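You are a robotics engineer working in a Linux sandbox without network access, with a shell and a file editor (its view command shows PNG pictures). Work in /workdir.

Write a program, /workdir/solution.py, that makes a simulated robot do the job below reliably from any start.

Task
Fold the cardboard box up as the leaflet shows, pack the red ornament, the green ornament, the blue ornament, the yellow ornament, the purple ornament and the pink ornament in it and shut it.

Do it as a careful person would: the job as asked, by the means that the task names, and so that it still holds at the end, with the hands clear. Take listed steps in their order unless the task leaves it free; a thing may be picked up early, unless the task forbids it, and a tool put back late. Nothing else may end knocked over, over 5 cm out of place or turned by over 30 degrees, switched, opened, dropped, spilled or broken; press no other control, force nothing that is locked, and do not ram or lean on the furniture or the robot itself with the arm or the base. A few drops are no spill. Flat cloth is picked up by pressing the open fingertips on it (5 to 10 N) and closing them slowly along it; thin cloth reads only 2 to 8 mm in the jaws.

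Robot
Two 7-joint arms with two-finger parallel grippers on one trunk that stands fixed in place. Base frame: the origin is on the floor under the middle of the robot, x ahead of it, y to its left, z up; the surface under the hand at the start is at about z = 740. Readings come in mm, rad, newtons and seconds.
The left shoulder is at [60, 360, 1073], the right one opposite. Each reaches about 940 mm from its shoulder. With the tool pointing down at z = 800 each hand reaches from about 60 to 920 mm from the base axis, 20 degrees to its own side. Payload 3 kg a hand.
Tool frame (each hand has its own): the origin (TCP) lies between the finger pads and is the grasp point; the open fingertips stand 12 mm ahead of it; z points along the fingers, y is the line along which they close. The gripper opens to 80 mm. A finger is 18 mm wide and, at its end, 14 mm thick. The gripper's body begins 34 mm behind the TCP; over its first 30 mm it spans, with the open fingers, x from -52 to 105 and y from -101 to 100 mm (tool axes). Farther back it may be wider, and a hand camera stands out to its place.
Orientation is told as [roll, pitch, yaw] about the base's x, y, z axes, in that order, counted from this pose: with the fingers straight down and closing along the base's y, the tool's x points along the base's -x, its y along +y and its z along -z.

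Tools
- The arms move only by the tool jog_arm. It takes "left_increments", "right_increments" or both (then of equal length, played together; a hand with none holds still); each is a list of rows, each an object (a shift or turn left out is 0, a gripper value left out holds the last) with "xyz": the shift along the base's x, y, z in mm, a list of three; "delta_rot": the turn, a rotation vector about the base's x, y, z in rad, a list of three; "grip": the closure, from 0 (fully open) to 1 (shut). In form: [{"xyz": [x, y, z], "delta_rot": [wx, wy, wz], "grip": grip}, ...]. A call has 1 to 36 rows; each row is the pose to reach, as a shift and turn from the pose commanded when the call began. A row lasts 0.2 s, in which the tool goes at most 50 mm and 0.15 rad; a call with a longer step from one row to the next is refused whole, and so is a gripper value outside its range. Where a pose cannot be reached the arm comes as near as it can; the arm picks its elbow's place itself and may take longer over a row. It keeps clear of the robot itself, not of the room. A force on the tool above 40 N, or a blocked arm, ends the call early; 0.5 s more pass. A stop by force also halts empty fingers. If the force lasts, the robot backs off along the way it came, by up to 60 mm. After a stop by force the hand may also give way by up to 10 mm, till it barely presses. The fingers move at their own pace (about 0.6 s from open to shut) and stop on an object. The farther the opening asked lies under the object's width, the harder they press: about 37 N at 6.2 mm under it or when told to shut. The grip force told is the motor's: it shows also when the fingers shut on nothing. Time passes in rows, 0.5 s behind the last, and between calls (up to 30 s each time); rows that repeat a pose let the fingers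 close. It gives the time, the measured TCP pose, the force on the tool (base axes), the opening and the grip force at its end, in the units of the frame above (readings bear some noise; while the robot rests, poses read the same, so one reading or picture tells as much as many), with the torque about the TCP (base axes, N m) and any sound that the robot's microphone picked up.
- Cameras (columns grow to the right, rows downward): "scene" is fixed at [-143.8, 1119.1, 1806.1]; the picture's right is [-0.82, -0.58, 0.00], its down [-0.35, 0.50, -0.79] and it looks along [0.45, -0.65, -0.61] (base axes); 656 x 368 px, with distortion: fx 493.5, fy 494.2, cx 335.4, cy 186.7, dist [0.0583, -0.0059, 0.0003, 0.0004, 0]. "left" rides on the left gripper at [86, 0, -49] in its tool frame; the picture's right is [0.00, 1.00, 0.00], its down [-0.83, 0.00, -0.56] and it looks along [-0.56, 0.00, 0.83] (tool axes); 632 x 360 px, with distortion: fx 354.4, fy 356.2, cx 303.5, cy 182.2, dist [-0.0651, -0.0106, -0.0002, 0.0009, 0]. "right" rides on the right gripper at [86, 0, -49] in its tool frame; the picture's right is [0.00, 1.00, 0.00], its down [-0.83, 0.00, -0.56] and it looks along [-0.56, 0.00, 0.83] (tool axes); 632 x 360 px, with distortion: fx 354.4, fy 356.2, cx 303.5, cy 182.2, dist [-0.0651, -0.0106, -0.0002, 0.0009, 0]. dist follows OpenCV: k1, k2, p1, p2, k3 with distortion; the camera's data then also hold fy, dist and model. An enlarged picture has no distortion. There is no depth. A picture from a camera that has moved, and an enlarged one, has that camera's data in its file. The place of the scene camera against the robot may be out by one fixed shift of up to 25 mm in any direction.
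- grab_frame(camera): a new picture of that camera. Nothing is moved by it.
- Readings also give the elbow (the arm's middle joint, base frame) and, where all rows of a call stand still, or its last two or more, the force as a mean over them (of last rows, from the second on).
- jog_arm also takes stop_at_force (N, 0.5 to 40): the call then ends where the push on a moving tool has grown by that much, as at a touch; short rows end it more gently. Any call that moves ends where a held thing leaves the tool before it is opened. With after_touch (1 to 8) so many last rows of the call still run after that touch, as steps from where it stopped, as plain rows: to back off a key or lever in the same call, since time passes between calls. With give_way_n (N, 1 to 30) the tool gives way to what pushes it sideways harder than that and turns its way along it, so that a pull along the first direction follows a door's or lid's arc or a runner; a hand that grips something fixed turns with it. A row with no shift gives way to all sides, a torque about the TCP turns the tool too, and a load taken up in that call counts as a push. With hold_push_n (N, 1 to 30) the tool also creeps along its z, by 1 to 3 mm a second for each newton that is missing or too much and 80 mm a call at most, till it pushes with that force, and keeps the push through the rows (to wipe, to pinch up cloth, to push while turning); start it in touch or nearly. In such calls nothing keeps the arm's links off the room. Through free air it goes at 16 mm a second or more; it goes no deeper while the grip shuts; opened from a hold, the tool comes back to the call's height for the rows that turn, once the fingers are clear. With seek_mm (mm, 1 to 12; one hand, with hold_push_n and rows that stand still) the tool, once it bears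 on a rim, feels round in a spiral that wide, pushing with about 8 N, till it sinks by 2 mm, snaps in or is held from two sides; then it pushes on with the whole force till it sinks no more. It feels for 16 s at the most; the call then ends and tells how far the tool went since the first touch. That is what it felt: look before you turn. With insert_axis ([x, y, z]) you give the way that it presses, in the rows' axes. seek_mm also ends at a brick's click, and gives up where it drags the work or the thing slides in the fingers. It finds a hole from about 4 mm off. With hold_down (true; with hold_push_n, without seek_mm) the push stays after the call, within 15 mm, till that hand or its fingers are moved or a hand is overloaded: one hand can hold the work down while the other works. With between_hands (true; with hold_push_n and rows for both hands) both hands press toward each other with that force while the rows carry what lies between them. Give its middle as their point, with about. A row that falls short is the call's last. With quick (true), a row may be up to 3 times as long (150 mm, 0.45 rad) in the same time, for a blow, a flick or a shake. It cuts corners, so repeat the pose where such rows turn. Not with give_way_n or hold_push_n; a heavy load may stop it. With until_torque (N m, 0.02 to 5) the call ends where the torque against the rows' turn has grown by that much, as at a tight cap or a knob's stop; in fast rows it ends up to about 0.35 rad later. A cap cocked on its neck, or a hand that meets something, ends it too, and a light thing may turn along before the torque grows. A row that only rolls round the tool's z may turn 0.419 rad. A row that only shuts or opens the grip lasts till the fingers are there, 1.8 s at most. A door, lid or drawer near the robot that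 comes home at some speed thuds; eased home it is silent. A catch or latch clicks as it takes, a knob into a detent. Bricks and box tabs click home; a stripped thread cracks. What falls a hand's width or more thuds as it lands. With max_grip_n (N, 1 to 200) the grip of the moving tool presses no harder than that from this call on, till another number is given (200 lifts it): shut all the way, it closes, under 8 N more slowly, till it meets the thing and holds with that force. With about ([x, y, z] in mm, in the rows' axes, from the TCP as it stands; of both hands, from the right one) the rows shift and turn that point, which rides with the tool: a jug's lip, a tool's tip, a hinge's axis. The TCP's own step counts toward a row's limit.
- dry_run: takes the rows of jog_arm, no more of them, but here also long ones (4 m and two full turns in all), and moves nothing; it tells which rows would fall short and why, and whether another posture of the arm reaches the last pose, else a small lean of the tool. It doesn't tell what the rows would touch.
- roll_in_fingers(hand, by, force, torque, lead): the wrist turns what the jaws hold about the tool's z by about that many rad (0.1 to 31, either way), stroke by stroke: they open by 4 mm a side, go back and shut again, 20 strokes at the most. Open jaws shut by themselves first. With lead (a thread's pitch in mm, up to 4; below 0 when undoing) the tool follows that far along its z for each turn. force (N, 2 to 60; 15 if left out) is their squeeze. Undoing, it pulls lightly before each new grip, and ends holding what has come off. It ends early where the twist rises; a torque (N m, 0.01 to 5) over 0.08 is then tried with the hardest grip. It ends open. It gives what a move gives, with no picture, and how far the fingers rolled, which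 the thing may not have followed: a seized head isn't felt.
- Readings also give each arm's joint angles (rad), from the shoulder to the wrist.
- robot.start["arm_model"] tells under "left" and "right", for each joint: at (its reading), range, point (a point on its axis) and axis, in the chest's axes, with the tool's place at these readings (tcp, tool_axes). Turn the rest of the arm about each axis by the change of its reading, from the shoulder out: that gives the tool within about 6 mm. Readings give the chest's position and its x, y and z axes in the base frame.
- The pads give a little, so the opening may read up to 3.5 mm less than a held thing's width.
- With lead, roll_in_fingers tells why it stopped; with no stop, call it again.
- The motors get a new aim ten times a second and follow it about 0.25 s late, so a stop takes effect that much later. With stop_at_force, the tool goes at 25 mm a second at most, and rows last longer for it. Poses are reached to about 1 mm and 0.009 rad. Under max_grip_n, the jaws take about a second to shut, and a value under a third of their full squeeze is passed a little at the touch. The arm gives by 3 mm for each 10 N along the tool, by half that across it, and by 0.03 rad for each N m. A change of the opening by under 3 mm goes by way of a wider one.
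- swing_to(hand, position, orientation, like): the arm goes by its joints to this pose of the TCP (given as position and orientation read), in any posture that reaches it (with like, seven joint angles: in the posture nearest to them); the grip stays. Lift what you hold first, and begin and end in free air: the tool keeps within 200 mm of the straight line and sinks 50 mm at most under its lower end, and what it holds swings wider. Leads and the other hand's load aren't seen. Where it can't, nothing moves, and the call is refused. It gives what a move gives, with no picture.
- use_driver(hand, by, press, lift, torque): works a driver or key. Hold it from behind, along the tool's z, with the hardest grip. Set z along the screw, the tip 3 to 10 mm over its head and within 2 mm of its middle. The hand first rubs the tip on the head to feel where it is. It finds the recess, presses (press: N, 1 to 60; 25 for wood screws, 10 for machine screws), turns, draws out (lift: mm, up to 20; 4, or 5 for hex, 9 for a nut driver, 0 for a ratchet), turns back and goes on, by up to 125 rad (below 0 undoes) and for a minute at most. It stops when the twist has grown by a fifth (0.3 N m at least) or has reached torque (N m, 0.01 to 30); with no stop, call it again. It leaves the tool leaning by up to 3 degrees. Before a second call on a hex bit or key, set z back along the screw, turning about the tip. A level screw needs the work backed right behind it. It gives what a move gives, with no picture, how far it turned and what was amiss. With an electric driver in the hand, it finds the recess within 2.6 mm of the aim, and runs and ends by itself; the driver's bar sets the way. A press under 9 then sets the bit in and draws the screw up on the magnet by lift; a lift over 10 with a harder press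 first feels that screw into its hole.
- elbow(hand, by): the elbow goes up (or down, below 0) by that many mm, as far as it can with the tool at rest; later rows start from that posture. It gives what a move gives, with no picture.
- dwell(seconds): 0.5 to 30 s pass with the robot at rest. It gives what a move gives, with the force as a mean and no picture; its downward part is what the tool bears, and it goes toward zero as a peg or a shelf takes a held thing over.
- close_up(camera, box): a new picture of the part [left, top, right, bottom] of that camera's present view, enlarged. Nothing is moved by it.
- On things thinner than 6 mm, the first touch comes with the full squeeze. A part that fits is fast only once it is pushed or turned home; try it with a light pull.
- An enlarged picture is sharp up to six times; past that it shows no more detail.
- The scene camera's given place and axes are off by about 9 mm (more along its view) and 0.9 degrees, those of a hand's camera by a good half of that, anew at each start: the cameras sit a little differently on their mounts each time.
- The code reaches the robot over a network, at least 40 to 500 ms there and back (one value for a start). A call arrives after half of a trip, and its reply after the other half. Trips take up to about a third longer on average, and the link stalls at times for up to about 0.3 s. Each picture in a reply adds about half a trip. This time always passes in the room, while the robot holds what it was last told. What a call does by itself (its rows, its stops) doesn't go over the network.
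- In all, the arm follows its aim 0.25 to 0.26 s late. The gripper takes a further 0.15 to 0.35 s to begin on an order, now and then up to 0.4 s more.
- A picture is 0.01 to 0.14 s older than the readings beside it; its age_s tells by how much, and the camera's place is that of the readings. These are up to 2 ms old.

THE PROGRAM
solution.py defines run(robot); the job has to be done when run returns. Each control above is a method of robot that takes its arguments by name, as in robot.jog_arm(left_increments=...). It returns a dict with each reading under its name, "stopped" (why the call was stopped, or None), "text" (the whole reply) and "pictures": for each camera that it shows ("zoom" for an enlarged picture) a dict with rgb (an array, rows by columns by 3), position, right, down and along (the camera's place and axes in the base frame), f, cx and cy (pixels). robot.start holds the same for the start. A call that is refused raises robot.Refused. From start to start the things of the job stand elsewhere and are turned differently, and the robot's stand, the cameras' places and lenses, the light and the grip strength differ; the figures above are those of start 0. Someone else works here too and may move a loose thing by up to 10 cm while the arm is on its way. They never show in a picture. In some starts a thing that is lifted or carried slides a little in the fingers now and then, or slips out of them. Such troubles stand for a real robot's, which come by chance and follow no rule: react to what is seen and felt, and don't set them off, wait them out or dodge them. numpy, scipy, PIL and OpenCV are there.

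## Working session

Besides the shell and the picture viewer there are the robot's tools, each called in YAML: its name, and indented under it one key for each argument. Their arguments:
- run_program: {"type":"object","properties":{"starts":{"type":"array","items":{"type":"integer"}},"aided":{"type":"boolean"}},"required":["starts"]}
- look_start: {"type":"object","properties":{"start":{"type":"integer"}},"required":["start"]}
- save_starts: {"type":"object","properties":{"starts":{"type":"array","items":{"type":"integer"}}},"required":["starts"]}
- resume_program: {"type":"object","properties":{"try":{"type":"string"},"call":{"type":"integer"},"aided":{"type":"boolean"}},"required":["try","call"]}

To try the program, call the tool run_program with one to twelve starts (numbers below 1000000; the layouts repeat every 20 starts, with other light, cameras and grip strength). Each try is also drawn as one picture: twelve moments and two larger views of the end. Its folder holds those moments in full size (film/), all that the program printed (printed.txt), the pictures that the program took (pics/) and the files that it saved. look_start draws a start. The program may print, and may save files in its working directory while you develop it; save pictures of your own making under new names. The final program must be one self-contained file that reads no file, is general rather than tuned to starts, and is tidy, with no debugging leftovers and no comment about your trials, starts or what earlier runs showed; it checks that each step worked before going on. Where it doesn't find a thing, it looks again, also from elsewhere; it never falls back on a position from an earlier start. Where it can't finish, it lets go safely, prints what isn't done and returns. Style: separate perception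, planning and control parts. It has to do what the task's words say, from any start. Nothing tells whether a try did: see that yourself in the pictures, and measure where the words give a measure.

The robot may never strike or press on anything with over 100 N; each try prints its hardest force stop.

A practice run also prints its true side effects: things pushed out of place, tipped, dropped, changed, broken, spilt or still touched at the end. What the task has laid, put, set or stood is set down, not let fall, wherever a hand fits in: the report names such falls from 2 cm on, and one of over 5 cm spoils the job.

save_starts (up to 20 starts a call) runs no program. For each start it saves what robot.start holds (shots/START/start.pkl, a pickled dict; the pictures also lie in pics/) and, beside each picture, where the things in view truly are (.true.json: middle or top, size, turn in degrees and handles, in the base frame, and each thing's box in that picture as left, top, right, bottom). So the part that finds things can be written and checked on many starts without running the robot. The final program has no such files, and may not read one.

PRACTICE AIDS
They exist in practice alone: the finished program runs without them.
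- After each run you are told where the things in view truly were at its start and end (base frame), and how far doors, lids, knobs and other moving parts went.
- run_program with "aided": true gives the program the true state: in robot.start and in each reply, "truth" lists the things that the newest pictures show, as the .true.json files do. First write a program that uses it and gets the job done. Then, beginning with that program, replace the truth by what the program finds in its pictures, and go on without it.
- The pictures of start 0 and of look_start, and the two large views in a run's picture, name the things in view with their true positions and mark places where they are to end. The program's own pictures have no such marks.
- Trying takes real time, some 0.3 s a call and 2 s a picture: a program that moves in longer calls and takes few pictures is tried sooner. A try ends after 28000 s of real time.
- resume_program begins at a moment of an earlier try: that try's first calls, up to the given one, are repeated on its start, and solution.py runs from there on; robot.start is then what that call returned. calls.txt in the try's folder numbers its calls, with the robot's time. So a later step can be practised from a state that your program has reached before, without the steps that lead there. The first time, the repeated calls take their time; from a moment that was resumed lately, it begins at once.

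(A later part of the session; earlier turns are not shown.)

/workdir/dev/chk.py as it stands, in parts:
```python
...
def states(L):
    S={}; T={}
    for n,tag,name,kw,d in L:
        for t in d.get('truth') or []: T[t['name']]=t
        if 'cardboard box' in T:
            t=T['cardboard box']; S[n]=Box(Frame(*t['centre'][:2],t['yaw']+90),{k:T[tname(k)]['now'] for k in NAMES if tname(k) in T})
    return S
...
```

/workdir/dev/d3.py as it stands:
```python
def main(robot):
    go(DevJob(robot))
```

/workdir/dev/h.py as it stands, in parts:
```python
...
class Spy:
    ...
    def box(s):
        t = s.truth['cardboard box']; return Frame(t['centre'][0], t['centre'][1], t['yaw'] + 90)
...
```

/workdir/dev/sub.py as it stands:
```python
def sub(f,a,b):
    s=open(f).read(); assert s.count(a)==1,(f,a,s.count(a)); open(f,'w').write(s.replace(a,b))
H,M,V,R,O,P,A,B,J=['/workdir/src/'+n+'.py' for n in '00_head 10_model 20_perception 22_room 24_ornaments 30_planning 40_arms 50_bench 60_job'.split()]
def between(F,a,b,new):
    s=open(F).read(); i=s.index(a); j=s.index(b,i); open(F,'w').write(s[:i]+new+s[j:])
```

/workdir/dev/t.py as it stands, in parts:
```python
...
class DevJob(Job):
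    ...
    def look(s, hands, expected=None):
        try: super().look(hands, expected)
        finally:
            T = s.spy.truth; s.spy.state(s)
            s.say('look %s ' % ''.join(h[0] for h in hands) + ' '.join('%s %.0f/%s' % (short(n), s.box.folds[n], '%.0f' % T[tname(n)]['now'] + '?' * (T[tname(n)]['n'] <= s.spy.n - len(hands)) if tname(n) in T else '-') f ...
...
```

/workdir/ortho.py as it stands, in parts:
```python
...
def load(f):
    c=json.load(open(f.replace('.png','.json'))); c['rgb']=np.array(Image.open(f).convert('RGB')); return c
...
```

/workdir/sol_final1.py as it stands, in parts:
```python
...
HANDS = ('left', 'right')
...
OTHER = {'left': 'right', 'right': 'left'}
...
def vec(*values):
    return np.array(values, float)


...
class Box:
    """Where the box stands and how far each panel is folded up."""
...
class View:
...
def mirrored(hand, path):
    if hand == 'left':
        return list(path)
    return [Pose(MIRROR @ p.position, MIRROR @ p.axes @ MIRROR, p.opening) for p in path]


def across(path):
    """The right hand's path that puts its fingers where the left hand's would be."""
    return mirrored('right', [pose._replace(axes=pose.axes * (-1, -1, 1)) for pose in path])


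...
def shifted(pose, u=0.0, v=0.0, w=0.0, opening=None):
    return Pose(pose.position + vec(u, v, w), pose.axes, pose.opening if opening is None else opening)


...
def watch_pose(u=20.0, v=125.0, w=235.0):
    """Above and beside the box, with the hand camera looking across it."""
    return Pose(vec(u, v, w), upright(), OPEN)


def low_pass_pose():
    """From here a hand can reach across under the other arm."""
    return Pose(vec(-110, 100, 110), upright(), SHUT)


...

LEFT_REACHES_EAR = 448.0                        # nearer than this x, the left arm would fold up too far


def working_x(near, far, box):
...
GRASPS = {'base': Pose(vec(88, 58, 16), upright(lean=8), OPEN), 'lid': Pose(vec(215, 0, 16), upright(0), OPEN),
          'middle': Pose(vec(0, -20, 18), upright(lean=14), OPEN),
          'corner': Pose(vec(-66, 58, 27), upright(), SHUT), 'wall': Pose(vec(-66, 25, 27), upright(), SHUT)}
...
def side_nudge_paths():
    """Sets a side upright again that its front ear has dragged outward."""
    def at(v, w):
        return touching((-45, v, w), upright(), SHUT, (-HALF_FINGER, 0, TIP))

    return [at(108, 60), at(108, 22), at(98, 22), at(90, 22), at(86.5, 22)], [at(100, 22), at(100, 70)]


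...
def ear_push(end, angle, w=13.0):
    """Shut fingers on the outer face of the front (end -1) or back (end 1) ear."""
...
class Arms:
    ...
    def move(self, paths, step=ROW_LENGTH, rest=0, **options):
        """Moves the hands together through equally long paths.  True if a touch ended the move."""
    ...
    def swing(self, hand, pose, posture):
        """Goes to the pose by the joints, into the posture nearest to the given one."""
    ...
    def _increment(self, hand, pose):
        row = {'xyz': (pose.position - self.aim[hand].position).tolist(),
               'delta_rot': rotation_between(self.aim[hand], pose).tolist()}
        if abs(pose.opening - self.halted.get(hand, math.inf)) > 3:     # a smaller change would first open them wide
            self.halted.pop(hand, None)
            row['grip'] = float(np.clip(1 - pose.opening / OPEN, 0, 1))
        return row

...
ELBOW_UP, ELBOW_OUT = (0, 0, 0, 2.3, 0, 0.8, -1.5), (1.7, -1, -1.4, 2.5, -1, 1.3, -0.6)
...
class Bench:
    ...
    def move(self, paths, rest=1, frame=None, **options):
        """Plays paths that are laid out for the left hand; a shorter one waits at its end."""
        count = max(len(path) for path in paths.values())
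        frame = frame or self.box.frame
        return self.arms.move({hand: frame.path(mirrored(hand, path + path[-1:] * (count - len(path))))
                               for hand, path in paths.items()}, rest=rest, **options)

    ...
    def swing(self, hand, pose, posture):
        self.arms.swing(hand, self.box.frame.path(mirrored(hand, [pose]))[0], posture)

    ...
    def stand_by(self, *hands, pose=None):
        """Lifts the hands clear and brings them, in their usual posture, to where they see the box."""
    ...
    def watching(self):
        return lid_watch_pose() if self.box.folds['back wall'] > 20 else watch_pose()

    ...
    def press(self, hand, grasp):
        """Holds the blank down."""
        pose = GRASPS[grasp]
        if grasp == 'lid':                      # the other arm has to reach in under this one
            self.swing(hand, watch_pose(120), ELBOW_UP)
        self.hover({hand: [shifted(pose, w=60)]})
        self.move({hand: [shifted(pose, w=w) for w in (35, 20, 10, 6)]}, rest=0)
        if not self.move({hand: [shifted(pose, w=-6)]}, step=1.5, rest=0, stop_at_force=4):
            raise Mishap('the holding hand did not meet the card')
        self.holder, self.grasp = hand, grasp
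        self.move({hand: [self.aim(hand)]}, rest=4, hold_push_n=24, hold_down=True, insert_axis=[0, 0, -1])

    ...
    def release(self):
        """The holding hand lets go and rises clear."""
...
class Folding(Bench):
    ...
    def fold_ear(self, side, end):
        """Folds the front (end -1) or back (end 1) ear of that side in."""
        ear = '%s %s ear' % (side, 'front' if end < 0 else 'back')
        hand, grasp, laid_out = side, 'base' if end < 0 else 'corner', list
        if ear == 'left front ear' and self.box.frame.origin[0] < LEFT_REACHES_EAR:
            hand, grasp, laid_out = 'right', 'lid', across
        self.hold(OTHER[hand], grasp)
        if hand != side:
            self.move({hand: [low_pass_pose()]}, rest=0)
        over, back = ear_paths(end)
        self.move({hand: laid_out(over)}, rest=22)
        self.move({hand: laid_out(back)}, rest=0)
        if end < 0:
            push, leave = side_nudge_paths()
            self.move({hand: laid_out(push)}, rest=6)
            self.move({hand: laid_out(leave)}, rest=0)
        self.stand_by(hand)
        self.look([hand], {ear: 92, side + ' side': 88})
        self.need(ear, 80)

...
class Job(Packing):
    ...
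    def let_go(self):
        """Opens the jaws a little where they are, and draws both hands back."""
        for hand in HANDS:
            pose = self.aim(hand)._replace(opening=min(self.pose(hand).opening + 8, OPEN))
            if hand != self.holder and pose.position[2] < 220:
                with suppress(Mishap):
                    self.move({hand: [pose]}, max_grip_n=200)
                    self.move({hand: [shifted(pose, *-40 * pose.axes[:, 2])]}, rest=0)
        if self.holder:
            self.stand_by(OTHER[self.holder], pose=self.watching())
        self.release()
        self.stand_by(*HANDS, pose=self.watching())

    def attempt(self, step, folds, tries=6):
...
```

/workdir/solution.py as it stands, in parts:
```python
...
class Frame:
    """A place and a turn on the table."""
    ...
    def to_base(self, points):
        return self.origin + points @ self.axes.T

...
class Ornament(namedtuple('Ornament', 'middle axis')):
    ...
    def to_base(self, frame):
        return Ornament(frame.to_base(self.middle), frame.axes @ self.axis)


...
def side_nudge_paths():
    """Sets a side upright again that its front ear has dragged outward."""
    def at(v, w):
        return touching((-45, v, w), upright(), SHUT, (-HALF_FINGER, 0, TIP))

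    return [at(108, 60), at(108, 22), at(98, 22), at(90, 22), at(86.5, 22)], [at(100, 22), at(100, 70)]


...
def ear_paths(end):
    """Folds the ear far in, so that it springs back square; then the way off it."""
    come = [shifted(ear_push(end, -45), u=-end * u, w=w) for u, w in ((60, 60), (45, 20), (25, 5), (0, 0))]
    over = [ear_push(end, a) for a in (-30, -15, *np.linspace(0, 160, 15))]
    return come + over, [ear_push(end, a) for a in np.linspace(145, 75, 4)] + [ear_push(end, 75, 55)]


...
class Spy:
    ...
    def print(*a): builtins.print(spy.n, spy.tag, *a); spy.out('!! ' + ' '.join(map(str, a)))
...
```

```bash
cd /workdir && ./mk2 && cat dev/geo2.py | head -40; python3 - <<'E'
exec(open('/workdir/solution.py').read())
import pickle
S=pickle.load(open('/workdir/shots/0/start.pkl','rb'))
m=S['arm_model']['left']; print(m.keys() if hasattr(m,'keys') else m)
print(m)
over, back = ear_paths(-1); push, leave = side_nudge_paths(); path = over + back + push + leave
for y in (45, 75, 105, 135, 165):
    print(y, [(x, round(min(np.hypot(*(Frame(x,y,0).to_base(p.position-300*p.axes[:,2])[:2]-(60,360))) for p in path))) for x in (400,420,440,448,460,480)])
E
```

```text
exec(open('/workdir/dev/fake.py').read())
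def surf(solids):
    pass
def hand_points(opening):
    P=[]
    def blk(x0,x1,y0,y1,z0,z1,st=9):
        g=np.stack(np.meshgrid(*[np.linspace(a,b,max(2,int((b-a)/st)+1)) for a,b in ((x0,x1),(y0,y1),(z0,z1))]),-1).reshape(-1,3)
        P.append(g[np.any(np.isclose(g,(x0,y0,z0))|np.isclose(g,(x1,y1,z1)),1)])
    o=opening/2
    blk(-9,9,o,o+14,-34,12); blk(-9,9,-o-14,-o,-34,12); blk(-20,20,-101,101,-45,-34); blk(-31,31,-101,101,-115,-45,14); blk(-52,0,-25,25,-90,-45,14); blk(0,106,-26,26,-90,-34,14); blk(-45,45,-45,45,-300,-105,25)
    return np.concatenate(P)
def report(F,far,lim=30):
    out={}
    def note(k,v,extra):
        if v<out.get(k,(1e9,))[0]: out[k]=(round(float(v),2),extra)
    for (tag,cmd,q),box in zip(F.trace,F.boxes):
        pts={h:hand_points(cmd[h].opening)@cmd[h].axes.T+cmd[h].position for h in HANDS}
        if q['left'][3]>2.8: note((tag,'j4'),-q['left'][3],np.round(cmd['left'].position).astype(int).tolist())
        for h in HANDS:
            p=pts[h]; hh=np.clip(p[:,2]-740,0,260); d=np.maximum((far+.61*hh-p[:,0])*.85,p[:,2]-1000); d[p[:,1]>300]=99
            if d.min()<lim: note((tag,'leaflet '+h),d.min(),np.round(box.frame.to_local(cmd[h].position)).astype(int).tolist())
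        if np.linalg.norm(cmd['left'].position-cmd['right'].position)<330:
            d=clearance(cmd['left'],pts['right'])
            if d<lim: note((tag,'hands'),d,[np.round(box.frame.to_local(cmd[h].position)).astype(int).tolist() for h in HANDS])
    for k,v in out.items(): print('   ',k,v)
dict_keys(['at', 'range', 'point', 'axis', 'slides', 'tcp', 'tool_axes'])
{'at': [0.21468, -0.10612, 0.08116, 2.45411, 0.01204, 0.79325, 0.28658], 'range': [[-2.86234, 2.86234], [-1.72788, 1.72788], [-2.86234, 2.86234], [0.10472, 3.03687], [-2.86234, 2.86234], [-0.57596, 3.12414], [-3.64774, 2.07694]], 'point': [[60.0, 360.0, 0.0], [60.0, 360.0, 0.0], [27.3, 367.1, 314.2], [105.7, 343.2, 322.9], [423.5, 248.4, 112.4], [423.5, 248.4, 112.4], [507.9, 223.5, 5.4]], 'axis': [[0.0, 0.0, -1.0], [0.2131, 0.977, 0.0], [0.1035, -0.0226, -0.9944], [0.2911, 0.9567, 0.0086], [-0.6836, 0.2017, 0.7015], [0.283, 0.9591, 0.0], [-0.0001, 0.0, 1.0]], 'slides': [False, False, False, False, False, False, False], 'tcp': [507.9, 223.5, -94.6], 'tool_axes': [[-1.0, 0.0003, -0.0001], [0.0003, 1.0, 0.0], [0.0001, 0.0, -1.0]]}
45 [(400, 272), (420, 289), (440, 305), (448, 312), (460, 322), (480, 338)]
75 [(400, 255), (420, 272), (440, 289), (448, 295), (460, 305), (480, 323)]
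105 [(400, 239), (420, 256), (440, 273), (448, 280), (460, 291), (480, 308)]
135 [(400, 223), (420, 241), (440, 260), (448, 267), (460, 278), (480, 297)]
165 [(400, 211), (420, 230), (440, 249), (448, 256), (460, 267), (480, 286)]
```

```bash
cd /workdir && python3 - <<'E'
import pickle,glob,re,os
seen={}
for f in sorted(glob.glob('runs/*/states.pkl')):
    try: S=pickle.load(open(f,'rb'))
    except Exception: continue
    st=int(f.split('start')[1].split('/')[0])%20
    for n,s in S:
        if s['folds'].get('left front ear',0)>80 and s['folds'].get('right front ear',0)<50:
            seen.setdefault(st,[]).append((f.split('/')[1][:3],tuple(round(v) for v in s['frame'][:2]))); break
for k in sorted(seen): print(k, seen[k][-3:])
E
```

```text
0 [('070', (503, 147)), ('077', (412, 155)), ('092', (505, 145))]
1 [('076', (462, 113)), ('080', (460, 109)), ('092', (465, 114))]
2 [('078', (400, 166)), ('083', (403, 150)), ('093', (402, 144))]
3 [('080', (501, 150)), ('083', (507, 155)), ('092', (505, 149))]
4 [('076', (410, 161)), ('093', (411, 158))]
5 [('077', (592, 175)), ('083', (592, 154)), ('093', (595, 153))]
6 [('076', (462, 153)), ('077', (463, 185)), ('092', (463, 151))]
7 [('067', (462, 157)), ('076', (462, 158)), ('093', (461, 154))]
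8 [('076', (453, 110)), ('077', (455, 126)), ('092', (457, 109))]
9 [('080', (460, 153)), ('083', (459, 155)), ('093', (461, 150))]
```

```bash
cd /workdir && cat dev/h.py | head -70; tail -n 12 runs/106_start15/dev.txt | cut -c1-500; grep -c "" runs/106_start15/dev.txt; grep -n "class OutOfReach\|class Mishap\|class Trouble" src/*.py
```

```text
# ---------------- dev harness ----------------
import pickle, time
np.set_printoptions(precision=1, suppress=True, linewidth=200)
class Spy:
    """wraps the robot, logs every call"""
    def __init__(s, robot):
        s.r = robot; s.Refused = robot.Refused; s.start = robot.start; s.log = []; s.truth = {}; s.n = 0; s.tag = ''; s.lines = []; s.states = []
        s.keep('start', {}, robot.start)
    def keep(s, name, kw, r):
        for t in r.get('truth') or []: s.truth[t['name']] = dict(t, n=s.n)
        d = {k: v for k, v in r.items() if k not in ('pictures', 'arm_model')}
        d['pictures'] = {c: dict(p, rgb=cv2.imencode('.png', p['rgb'])[1]) for c, p in (r.get('pictures') or {}).items()}
        s.log.append((s.n, s.tag, name, kw, d))
        if name != 'start':
            txt = [l for l in r['text'].split('\n') if l and not l.startswith(('left_', 'right_', 'chest', 'clock', 'left joints', 'right joints', 'stops so far'))]
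            txt = ' | '.join(txt)
            if txt and name not in ('grab_frame', 'close_up') and 'as much as was asked' not in txt: s.out('  # %d %s' % (s.n, txt[:260]))
    def __getattr__(s, name):
        def call(**kw):
            s.n += 1
            try: r = getattr(s.r, name)(**kw)
            except s.Refused as e:
                print('  # REFUSED', s.n, name, e); s.n -= 1; raise
            s.keep(name, kw, r); return r
        return call
    def out(s, t): s.lines.append(t)
    def state(s, J):
        fr = lambda f: (*f.origin[:2], f.angle)
        s.states.append((s.n, dict(frame=fr(J.box.frame), folds=dict(J.box.folds), holder=J.holder, grasp=J.grasp, loose={c: tuple(o) for c, o in J.loose.items()}, packed={c: tuple(o) for c, o in J.packed.items()},
             room=J.room, cams={h: (c.mount.copy(), c.white) for h, c in J.cameras.items()})))
    def save(s):
        pickle.dump(s.log, open('log.pkl', 'wb')); pickle.dump(s.states, open('states.pkl', 'wb')); open('dev.txt', 'w').write('\n'.join(s.lines) + '\n')
    def box(s):
        t = s.truth['cardboard box']; return Frame(t['centre'][0], t['centre'][1], t['yaw'] + 90)
    def angles(s):
        return ' '.join(''.join(w[0] for w in k.split()[2:]) + (':' if t['n'] >= s.n - 1 else '?') + '%.0f' % t['now'] for k, t in sorted(s.truth.items()) if 'now' in t and abs(t['now']) > 0.6)
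def run(robot):
    global print
    spy = Spy(robot); import builtins
    def print(*a): builtins.print(spy.n, spy.tag, *a); spy.out('!! ' + ' '.join(map(str, a)))
    try: main(spy)
    except Trouble as e: print('TROUBLE', e)
    finally: spy.save()
  # 234 every row is in reach
  # 235 right hand would fall short: row 1, 4, 33, 34 (row 1: the arm would meet the other arm; short by 82.0 mm and 0.035 rad; another posture of the arm reaches the last pose)
!! 440 135 285 ok | ['ok', 'ok', 'row 1, 4, 33, ']
  # 237 right hand out of reach, approached as far as the arm can: row 5 (row 5: the arm would meet the other arm; short by 15.0 mm and 0.0 rad)
  # 245 left hand would fall short: row 13, 14, 15, 16, 17, 18, 19, 20, 21, 22, 23, 24, 25, 30, 31 (row 13: the arm would meet the other arm; short by 9.0 mm and 0.035 rad; another posture of the arm reaches the last pose)
  # 253 every row is in reach
  # 254 every row is in reach
  # 255 every row is in reach
!! 400 165 238 row 13, 14, 15, 16, 17, 18, 19, 20, 21, 22, 23, 24, 25, 30,  | ['ok', 'ok', 'ok']
  # 257 right hand out of reach, approached as far as the arm can: row 5 (row 5: the arm would meet the other arm; short by 14.0 mm and 0.0 rad)
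!!   # REFUSED 258 swing_to it found no way there; nothing moved
!! TROUBLE the right arm finds no way to its place
71
src/00_head.py:25:class Trouble(Exception):
src/00_head.py:29:class Mishap(Trouble):
src/00_head.py:33:class OutOfReach(Mishap):
```

```bash
cd /workdir && python3 - <<'E'
exec(open('/workdir/dev/sub.py').read())
sub(P,'''LEFT_REACHES_EAR = 448.0                        # nearer than this x, the left arm would fold up too far

''','''LEFT_SHOULDER = vec(60, 360)


def left_reaches_ear(frame):
    """False where the left front ear lies so near the shoulder that the arm would fold up too far."""
    return np.linalg.norm(frame.to_base(ear_push(-1, -45).position)[:2] - LEFT_SHOULDER) > 300

''')
sub(P,"[at(100, 22), at(100, 70)]","[at(100, 22), at(100, 58)]")
sub(J,"if ear == 'left front ear' and self.box.frame.origin[0] < LEFT_REACHES_EAR:","if ear == 'left front ear' and not left_reaches_ear(self.box.frame):")
sub(J,'''        self.stand_by(hand)
        self.look([hand], {ear: 92, side + ' side': 88})
''','''        if hand != side:
            self.move({hand: [low_pass_pose()]}, rest=0)
            self.release()
            self.stand_by(side)
        self.stand_by(hand)
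        self.look([free for free in HANDS if free != self.holder], {ear: 92, side + ' side': 88})
''')
sub(J,'''            self.stand_by(OTHER[self.holder], pose=self.watching())
        self.release()
        self.stand_by(*HANDS, pose=self.watching())
''','''            with suppress(Mishap):              # the holding arm may be what is in the way
                self.stand_by(OTHER[self.holder], pose=self.watching())
        self.release()
        self.stand_by(*HANDS, pose=self.watching())
''')
sub(B,'''            self.swing(hand, watch_pose(120), ELBOW_UP)
''','''            self.move({OTHER[hand]: [watch_pose(v=165)]}, rest=0)
            self.swing(hand, watch_pose(120), ELBOW_UP)
''')
E
cat > dev/d5.py <<'E'
def main(robot):
    J = DevJob(robot)
    def dry(hand, path):
        path = J.box.frame.path(mirrored(hand, path))
        r = robot.dry_run(**{hand + '_increments': [J.arms._increment(hand, p) for p in path]})['text']
        if 'every row' in r: return 'ok'
        return r.split('fall short: ')[1][:110]
    over, back = ear_paths(-1); push, leave = side_nudge_paths(); path = over + back + push + leave
    for x, y in ((406, 45), (425, 75), (442, 105), (452, 135), (458, 165), (395, 165), (395, 195), (460, 195)):
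        J.box = Box(Frame(x, y, 0))
        J.stand_by(*HANDS)
        J.move({'right': [watch_pose(v=165)]})
        J.swing('left', watch_pose(120), ELBOW_UP)
        J.move({'left': [shifted(GRASPS['lid'], w=60), shifted(GRASPS['lid'], w=3)]})
        J.move({'right': [low_pass_pose()]})
        b = [dry('right', [shifted(p, w=w) for p in across(path)] + [low_pass_pose()])[:n] for w, n in ((0, 60), (15, 14), (30, 14))]
        print(x, y, '%.0f' % np.linalg.norm(J.box.frame.to_base(ear_push(-1, -45).position)[:2] - LEFT_SHOULDER), b)
        J.move({'left': [shifted(GRASPS['lid'], w=75)]})
        J.stand_by('left'); J.stand_by('right')
E
./mk2 dev/t.py dev/d5.py
```

```text
(no output)
```

run_program:
  starts: [15]
  aided: true

```text
start 15: the program ran to its end; ended at 216 s after 120 calls; force stops 0; side effects: none; picture: runs/107_start15/film.png
truly, at the start (base frame, mm): cardboard box middle [427.0, 79.0, 741.0], turned -92.0 degrees; red ornament middle [303.0, -144.0, 754.0], turned -88.0 degrees; cardboard box inside top [429.0, 79.0, 743.0], turned -92.0 degrees; green ornament middle [306.0, -220.0, 754.0], turned -71.0 degrees; blue ornament middle [379.0, -142.0, 754.0], turned -54.0 degrees; yellow ornament middle [382.0, -218.0, 754.0], turned -37.0 degrees; purple ornament middle [455.0, -140.0, 754.0], turned -20.0 degrees; pink ornament middle [458.0, -216.0, 754.0], turned -3.0 degrees; folded red t-shirt middle [613.0, -372.0, 770.0], turned -89.0 degrees; folded red t-shirt middle [607.0, -368.0, 750.0], turned -91.0 degrees; blue t-shirt middle [377.0, -410.0, 766.0]; grey tray middle [368.0, -410.0, 760.0], turned 90.0 degrees; cardboard box front wall middle [339.0, 82.0, 741.0], turned to -0.0 degrees (shut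 90.0, open 0.0); cardboard box right side middle [423.0, -27.0, 741.0], turned to 0.0 degrees (shut 90.0, open 0.0); cardboard box wall top middle [316.0, 83.0, 741.0], turned to -0.0 degrees (shut 90.0, open 0.0); cardboard box back wall middle [516.0, 75.0, 741.0], turned to -0.0 degrees (shut 90.0, open 0.0)
truly, at the end (base frame, mm): cardboard box middle [427.0, 79.0, 741.0], turned -92.0 degrees; cardboard box inside top [429.0, 79.0, 743.0], turned -92.0 degrees; blue ornament middle [379.0, -142.0, 754.0], turned -54.0 degrees; yellow ornament middle [382.0, -218.0, 754.0], turned -37.0 degrees; purple ornament middle [455.0, -140.0, 754.0], turned -20.0 degrees; pink ornament middle [458.0, -216.0, 754.0], turned -3.0 degrees; green t-shirt middle [401.0, 334.0, 766.0]; cardboard box back wall middle [516.0, 75.0, 741.0], turned to -0.0 degrees (shut 90.0, open 0.0); cream tray middle [410.0, 335.0, 760.0], turned -90.0 degrees; cardboard box right back ear middle [511.0, -31.0, 741.0], turned to 0.0 degrees (shut 90.0, open 0.0); cardboard box right side middle [423.0, -27.0, 741.0], turned to 0.0 degrees (shut 90.0, open 0.0); cardboard box left back ear middle [520.0, 181.0, 741.0], turned to 0.0 degrees (shut 90.0, open 0.0); cardboard box lid middle [599.0, 71.0, 741.0], turned to 0.0 degrees (shut 90.0, open 0.0); cardboard box left side middle [432.0, 185.0, 741.0], turned to 0.0 degrees (shut 90.0, open 0.0); cardboard box front wall middle [339.0, 82.0, 741.0], turned to -0.0 degrees (shut 90.0, open 0.0); cardboard box right lid wing middle [598.0, -25.0, 741.0], turned to 0.0 degrees (shut 90.0, open 0.0)
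truly, parts that move: cardboard box front wall turns from 90 (shut) to 0 (open) degrees: -0 at the start, -0 to -0 on the way, -0 at the end; cardboard box right side turns from 90 (shut) to 0 (open) degrees: 0 at the start, 0 to 0 on the way, 0 at the end; cardboard box wall top turns from 90 (shut) to 0 (open) degrees: -0 at the start, -0 to -0 on the way, -0 at the end; cardboard box back wall turns from 90 (shut) to 0 (open) degrees: -0 at the start, -0 to -0 on the way, -0 at the end; cardboard box left side turns from 90 (shut) to 0 (open) degrees: 0 at the start, 0 to 0 on the way, 0 at the end; cardboard box left front ear turns from 90 (shut) to 0 (open) degrees: 0 at the start, 0 to 0 on the way, 0 at the end; cardboard box left back ear turns from 90 (shut) to 0 (open) degrees: 0 at the start, 0 to 0 on the way, 0 at the end; cardboard box right back ear turns from 90 (shut) to 0 (open) degrees: 0 at the start, 0 to 0 on the way, 0 at the end
10  406 45 298 ['ok', 'ok', 'row 27 (row 27']
25  425 75 297 ['ok', 'ok', 'row 27, 33 (ro']
40  442 105 298 ['ok', 'ok', 'row 1, 27, 33,']
55  452 135 297 ['ok', 'ok', 'row 1, 27, 33,']
70  458 165 295 ['ok', 'ok', 'row 34 (row 34']
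85  395 165 233 ['ok', 'ok', 'ok']
100  395 195 227 ['ok', 'ok', 'ok']
115  460 195 292 ['ok', 'ok', 'row 34 (row 34']
```

```bash
cd /workdir && ./mk2 && grep -v "dry\|every row\|would fall" runs/107_start15/dev.txt | cut -c1-250
```

```text
!! 406 45 298 ['ok', 'ok', 'row 27 (row 27']
!! 425 75 297 ['ok', 'ok', 'row 27, 33 (ro']
!! 442 105 298 ['ok', 'ok', 'row 1, 27, 33,']
!! 452 135 297 ['ok', 'ok', 'row 1, 27, 33,']
!! 458 165 295 ['ok', 'ok', 'row 34 (row 34']
!! 395 165 233 ['ok', 'ok', 'ok']
!! 395 195 227 ['ok', 'ok', 'ok']
!! 460 195 292 ['ok', 'ok', 'row 34 (row 34']
```

```bash
cd /workdir && sed -i 's/LEFT_SHOULDER) > 300/LEFT_SHOULDER) > 295/' src/30_planning.py && ./mk2 && python3 dev/unused.py; cp solution.py sol_final2.py; ./mk2 dev/t.py dev/d3.py
```

```text
unused def run
```

run_program:
  starts: [15,2,13]
  aided: true

```text
start 15: the program ran to its end; ended at 737 s after 379 calls; force stops 0; side effects: none; picture: runs/108_start15/film.png
truly, at the start (base frame, mm): cardboard box middle [427.0, 79.0, 741.0], turned -92.0 degrees; red ornament middle [303.0, -144.0, 754.0], turned -88.0 degrees; cardboard box inside top [429.0, 79.0, 743.0], turned -92.0 degrees; green ornament middle [306.0, -220.0, 754.0], turned -71.0 degrees; blue ornament middle [379.0, -142.0, 754.0], turned -54.0 degrees; yellow ornament middle [382.0, -218.0, 754.0], turned -37.0 degrees; purple ornament middle [455.0, -140.0, 754.0], turned -20.0 degrees; pink ornament middle [458.0, -216.0, 754.0], turned -3.0 degrees; folded red t-shirt middle [613.0, -372.0, 770.0], turned -89.0 degrees; folded red t-shirt middle [607.0, -368.0, 750.0], turned -91.0 degrees; blue t-shirt middle [377.0, -410.0, 766.0]; grey tray middle [368.0, -410.0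, 760.0], turned 90.0 degrees; cardboard box front wall middle [339.0, 82.0, 741.0], turned to -0.0 degrees (shut 90.0, open 0.0); cardboard box right side middle [423.0, -27.0, 741.0], turned to 0.0 degrees (shut 90.0, open 0.0); cardboard box wall top middle [316.0, 83.0, 741.0], turned to -0.0 degrees (shut 90.0, open 0.0); cardboard box back wall middle [516.0, 75.0, 741.0], turned to -0.0 degrees (shut 90.0, open 0.0)
truly, at the end (base frame, mm): cardboard box inside top [462.0, 57.0, 743.0], turned -88.0 degrees; cardboard box left lid wing middle [461.0, 139.0, 765.0], turned to 87.5 degrees (shut 90.0, open 0.0); cardboard box right lid wing middle [467.0, -26.0, 765.0], turned to 87.4 degrees (shut 90.0, open 0.0); cardboard box left side middle [458.0, 143.0, 761.0], turned to 91.3 degrees (shut 90.0, open 0.0); cardboard box right side middle [464.0, -29.0, 761.0], turned to 91.0 degrees (shut 90.0, open 0.0); cardboard box lid middle [466.0, 57.0, 780.0], turned to 91.5 degrees (shut 90.0, open 0.0); cardboard box wall top middle [395.0, 54.0, 781.0], turned to 80.7 degrees (shut 90.0, open 0.0); cardboard box back wall middle [530.0, 59.0, 761.0], turned to 89.4 degrees (shut 90.0, open 0.0); cardboard box lid flap middle [402.0, 55.0, 763.0], turned to 88.5 degrees (shut 90.0, open 0.0); cardboard box inner wall middle [398.0, 54.0, 762.0], turned to 98.2 degrees (shut 90.0, open 0.0); cardboard box front wall middle [391.0, 54.0, 761.0], turned to 89.3 degrees (shut 90.0, open 0.0); green t-shirt middle [401.0, 334.0, 766.0]; drying board middle [381.0, -180.0, 743.0], turned -88.0 degrees; cream tray middle [410.0, 335.0, 760.0], turned -90.0 degrees; box leaflet middle [788.0, -16.0, 873.0], turned -92.0 degrees; folded red t-shirt middle [613.0,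 -372.0, 770.0], turned -89.0 degrees
truly, parts that move: cardboard box front wall turns from 90 (shut) to 0 (open) degrees: -0 at the start, -0 to 91 on the way, 89.3 at the end; cardboard box right side turns from 90 (shut) to 0 (open) degrees: 0 at the start, 0 to 159.7 on the way, 91 at the end; cardboard box wall top turns from 90 (shut) to 0 (open) degrees: -0 at the start, -0.9 to 99.1 on the way, 80.7 at the end; cardboard box back wall turns from 90 (shut) to 0 (open) degrees: -0 at the start, -0 to 90.8 on the way, 89.4 at the end; cardboard box inner wall turns from 90 (shut) to 0 (open) degrees: 0 at the start, -0.6 to 111 on the way, 98.2 at the end; cardboard box left front ear turns from 90 (shut) to 0 (open) degrees: 0 at the start, -71.8 to 153.3 on the way, 89.5 at the end; cardboard box left side turns from 90 (shut) to 0 (open) degrees: 0 at the start, 0 to 160.7 on the way, 91.3 at the end; cardboard box right front ear turns from 90 (shut) to 0 (open) degrees: 0 at the start, -68.6 to 158.3 on the way, 89.5 at the end
379 shut_lid ALL DONE 736 s

start 2: the program ran to its end; ended at 748 s after 385 calls; force stops 0; side effects: none; picture: runs/108_start2/film.png
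truly, at the start (base frame, mm): cardboard box middle [386.0, 134.0, 741.0], turned -72.0 degrees; red ornament middle [334.0, -52.0, 754.0], turned -90.0 degrees; cardboard box inside top [388.0, 135.0, 743.0], turned -72.0 degrees; green ornament middle [334.0, -128.0, 754.0], turned -73.0 degrees; blue ornament middle [410.0, -52.0, 754.0], turned -56.0 degrees; yellow ornament middle [410.0, -128.0, 754.0], turned -39.0 degrees; purple ornament middle [486.0, -52.0, 754.0], turned -22.0 degrees; pink ornament middle [486.0, -128.0, 754.0], turned -5.0 degrees; folded red t-shirt middle [613.0, -272.0, 770.0], turned -89.0 degrees; folded red t-shirt middle [607.0, -268.0, 750.0], turned -91.0 degrees; cardboard box lid middle [550.0, 187.0, 741.0], turned to 0.0 degrees (shut 90.0, open 0.0); cardboard box right lid wing middle [582.0, 96.0, 741.0], turned to 0.0 degrees (shut 90.0, open 0.0); cardboard box back wall middle [470.0, 162.0, 741.0], turned to -0.0 degrees (shut 90.0, open 0.0); blue t-shirt middle [377.0, -310.0, 766.0]; cardboard box right back ear middle [502.0, 61.0, 741.0], turned to 0.0 degrees (shut 90.0, open 0.0); cardboard box lid flap middle [625.0, 211.0, 741.0], turned to 0.0 degrees (shut 90.0, open 0.0)
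truly, at the end (base frame, mm): cardboard box middle [450.0, 147.0, 741.0], turned -88.0 degrees; cardboard box inside top [452.0, 147.0, 743.0], turned -88.0 degrees; cardboard box right lid wing middle [455.0, 65.0, 765.0], turned to 87.4 degrees (shut 90.0, open 0.0); cardboard box left lid wing middle [450.0, 230.0, 765.0], turned to 87.1 degrees (shut 90.0, open 0.0); cardboard box right side middle [452.0, 61.0, 761.0], turned to 91.0 degrees (shut 90.0, open 0.0); cardboard box left side middle [447.0, 234.0, 761.0], turned to 89.8 degrees (shut 90.0, open 0.0); cardboard box lid middle [455.0, 148.0, 780.0], turned to 90.8 degrees (shut 90.0, open 0.0); cardboard box wall top middle [384.0, 145.0, 781.0], turned to 79.8 degrees (shut 90.0, open 0.0); cardboard box back wall middle [519.0, 149.0, 761.0], turned to 89.9 degrees (shut 90.0, open 0.0); cardboard box lid flap middle [391.0, 146.0, 764.0], turned to 89.3 degrees (shut 90.0, open 0.0); cardboard box inner wall middle [388.0, 146.0, 763.0], turned to 99.0 degrees (shut 90.0, open 0.0); cardboard box front wall middle [381.0, 145.0, 761.0], turned to 89.3 degrees (shut 90.0, open 0.0); drying board middle [410.0, -90.0, 743.0], turned -90.0 degrees; green t-shirt middle [401.0, 434.0, 766.0]; cream tray middle [410.0, 435.0, 760.0], turned -90.0 degrees; box leaflet middle [776.0, 75.0, 873.0], turned -94.0 degrees
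truly, parts that move: cardboard box lid turns from 90 (shut) to 0 (open) degrees: 0 at the start, -0.1 to 90.8 on the way, 90.8 at the end; cardboard box right lid wing turns from 90 (shut) to 0 (open) degrees: 0 at the start, -0.4 to 99.9 on the way, 87.4 at the end; cardboard box back wall turns from 90 (shut) to 0 (open) degrees: -0 at the start, -0 to 90.9 on the way, 89.9 at the end; cardboard box right back ear turns from 90 (shut) to 0 (open) degrees: 0 at the start, -69.6 to 164.2 on the way, 95.9 at the end; cardboard box lid flap turns from 90 (shut) to 0 (open) degrees: 0 at the start, 0 to 105.4 on the way, 89.3 at the end; cardboard box front wall turns from 90 (shut) to 0 (open) degrees: -0 at the start, -0 to 90.8 on the way, 89.3 at the end; cardboard box wall top turns from 90 (shut) to 0 (open) degrees: -0 at the start, -0.9 to 97.9 on the way, 79.8 at the end; cardboard box inner wall turns from 90 (shut) to 0 (open) degrees: 0 at the start, -0.6 to 103.8 on the way, 99 at the end
385 shut_lid ALL DONE 747 s

start 13: the program ran to its end; ended at 714 s after 418 calls; force stops 0; side effects: none; picture: runs/108_start13/film.png
truly, at the start (base frame, mm): cardboard box middle [412.0, 83.0, 741.0], turned -91.0 degrees; red ornament middle [338.0, -133.0, 754.0], turned -88.0 degrees; cardboard box inside top [414.0, 83.0, 743.0], turned -91.0 degrees; green ornament middle [341.0, -209.0, 754.0], turned -71.0 degrees; blue ornament middle [414.0, -130.0, 754.0], turned -54.0 degrees; yellow ornament middle [417.0, -206.0, 754.0], turned -37.0 degrees; purple ornament middle [490.0, -127.0, 754.0], turned -20.0 degrees; pink ornament middle [493.0, -203.0, 754.0], turned -3.0 degrees; blue t-shirt middle [377.0, -410.0, 766.0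]; grey tray middle [368.0, -410.0, 760.0], turned 90.0 degrees; cardboard box lid middle [585.0, 79.0, 741.0], turned to 0.0 degrees (shut 90.0, open 0.0); folded red t-shirt middle [613.0, -372.0, 770.0], turned -89.0 degrees; cardboard box left lid wing middle [590.0, 175.0, 741.0], turned to 0.0 degrees (shut 90.0, open 0.0); cardboard box back wall middle [501.0, 81.0, 741.0], turned to -0.0 degrees (shut 90.0, open 0.0); cardboard box lid flap middle [664.0, 77.0, 741.0], turned to 0.0 degrees (shut 90.0, open 0.0); box leaflet middle [783.0, -17.0, 873.0], turned -88.0 degrees
truly, at the end (base frame, mm): cardboard box inside top [451.0, 64.0, 743.0], turned -88.0 degrees; cardboard box right lid wing middle [455.0, -19.0, 765.0], turned to 87.4 degrees (shut 90.0, open 0.0); cardboard box left lid wing middle [450.0, 146.0, 765.0], turned to 87.2 degrees (shut 90.0, open 0.0); cardboard box right side middle [452.0, -22.0, 761.0], turned to 91.0 degrees (shut 90.0, open 0.0); cardboard box left side middle [447.0, 150.0, 761.0], turned to 90.3 degrees (shut 90.0, open 0.0); cardboard box lid middle [455.0, 64.0, 780.0], turned to 91.0 degrees (shut 90.0, open 0.0); cardboard box wall top middle [384.0, 62.0, 781.0], turned to 82.9 degrees (shut 90.0, open 0.0); cardboard box back wall middle [519.0, 66.0, 761.0], turned to 89.5 degrees (shut 90.0, open 0.0); cardboard box lid flap middle [391.0, 62.0, 764.0], turned to 89.0 degrees (shut 90.0, open 0.0); cardboard box inner wall middle [387.0, 62.0, 762.0], turned to 95.9 degrees (shut 90.0, open 0.0); drying board middle [416.0, -168.0, 743.0], turned -88.0 degrees; cardboard box front wall middle [380.0, 61.0, 761.0], turned to 89.3 degrees (shut 90.0, open 0.0); green t-shirt middle [401.0, 339.0, 766.0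]; cream tray middle [410.0, 339.0, 760.0], turned -90.0 degrees; box leaflet middle [783.0, -17.0, 873.0], turned -88.0 degrees; folded red t-shirt middle [608.0, -368.0, 750.0], turned -91.0 degrees
truly, parts that move: cardboard box lid turns from 90 (shut) to 0 (open) degrees: 0 at the start, 0 to 91 on the way, 91 at the end; cardboard box left lid wing turns from 90 (shut) to 0 (open) degrees: 0 at the start, 0 to 103.9 on the way, 87.2 at the end; cardboard box back wall turns from 90 (shut) to 0 (open) degrees: -0 at the start, -0 to 90.9 on the way, 89.5 at the end; cardboard box lid flap turns from 90 (shut) to 0 (open) degrees: 0 at the start, 0 to 104.5 on the way, 89 at the end; cardboard box wall top turns from 90 (shut) to 0 (open) degrees: -0 at the start, -0 to 98.8 on the way, 82.9 at the end; cardboard box inner wall turns from 90 (shut) to 0 (open) degrees: 0 at the start, -0.9 to 109.6 on the way, 95.9 at the end; cardboard box left front ear turns from 90 (shut) to 0 (open) degrees: 0 at the start, -72.3 to 154.1 on the way, 89.5 at the end; cardboard box right side turns from 90 (shut) to 0 (open) degrees: 0 at the start, 0 to 158.6 on the way, 91 at the end
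69 crease_sides Try 1: the box is not where it was.
287 pack green Try 1: the fingers missed the green ornament.
418 shut_lid ALL DONE 713 s
```

```bash
cd /workdir && ./mk2 && for s in 15 2 13; do echo == $s; grep "^  #\|!!" runs/108_start$s/dev.txt | cut -c1-200; done
```

```text
== 15
  # 133 stopped in row 2 (right hand): the held thing left the tool; the commanded pose is now the measured one
  # 139 heard: click, click
!! ALL DONE 736 s
== 2
  # 137 stopped in row 5 (right hand): the held thing left the tool; the commanded pose is now the measured one
  # 145 heard: click, click
!! ALL DONE 747 s
== 13
!! Try 1: the box is not where it was.
  # 155 heard: click, click
!! Try 1: the fingers missed the green ornament.
!! ALL DONE 713 s
```

```bash
cd /workdir && cmp solution.py sol_final2.py && echo same
```

```text
same
```

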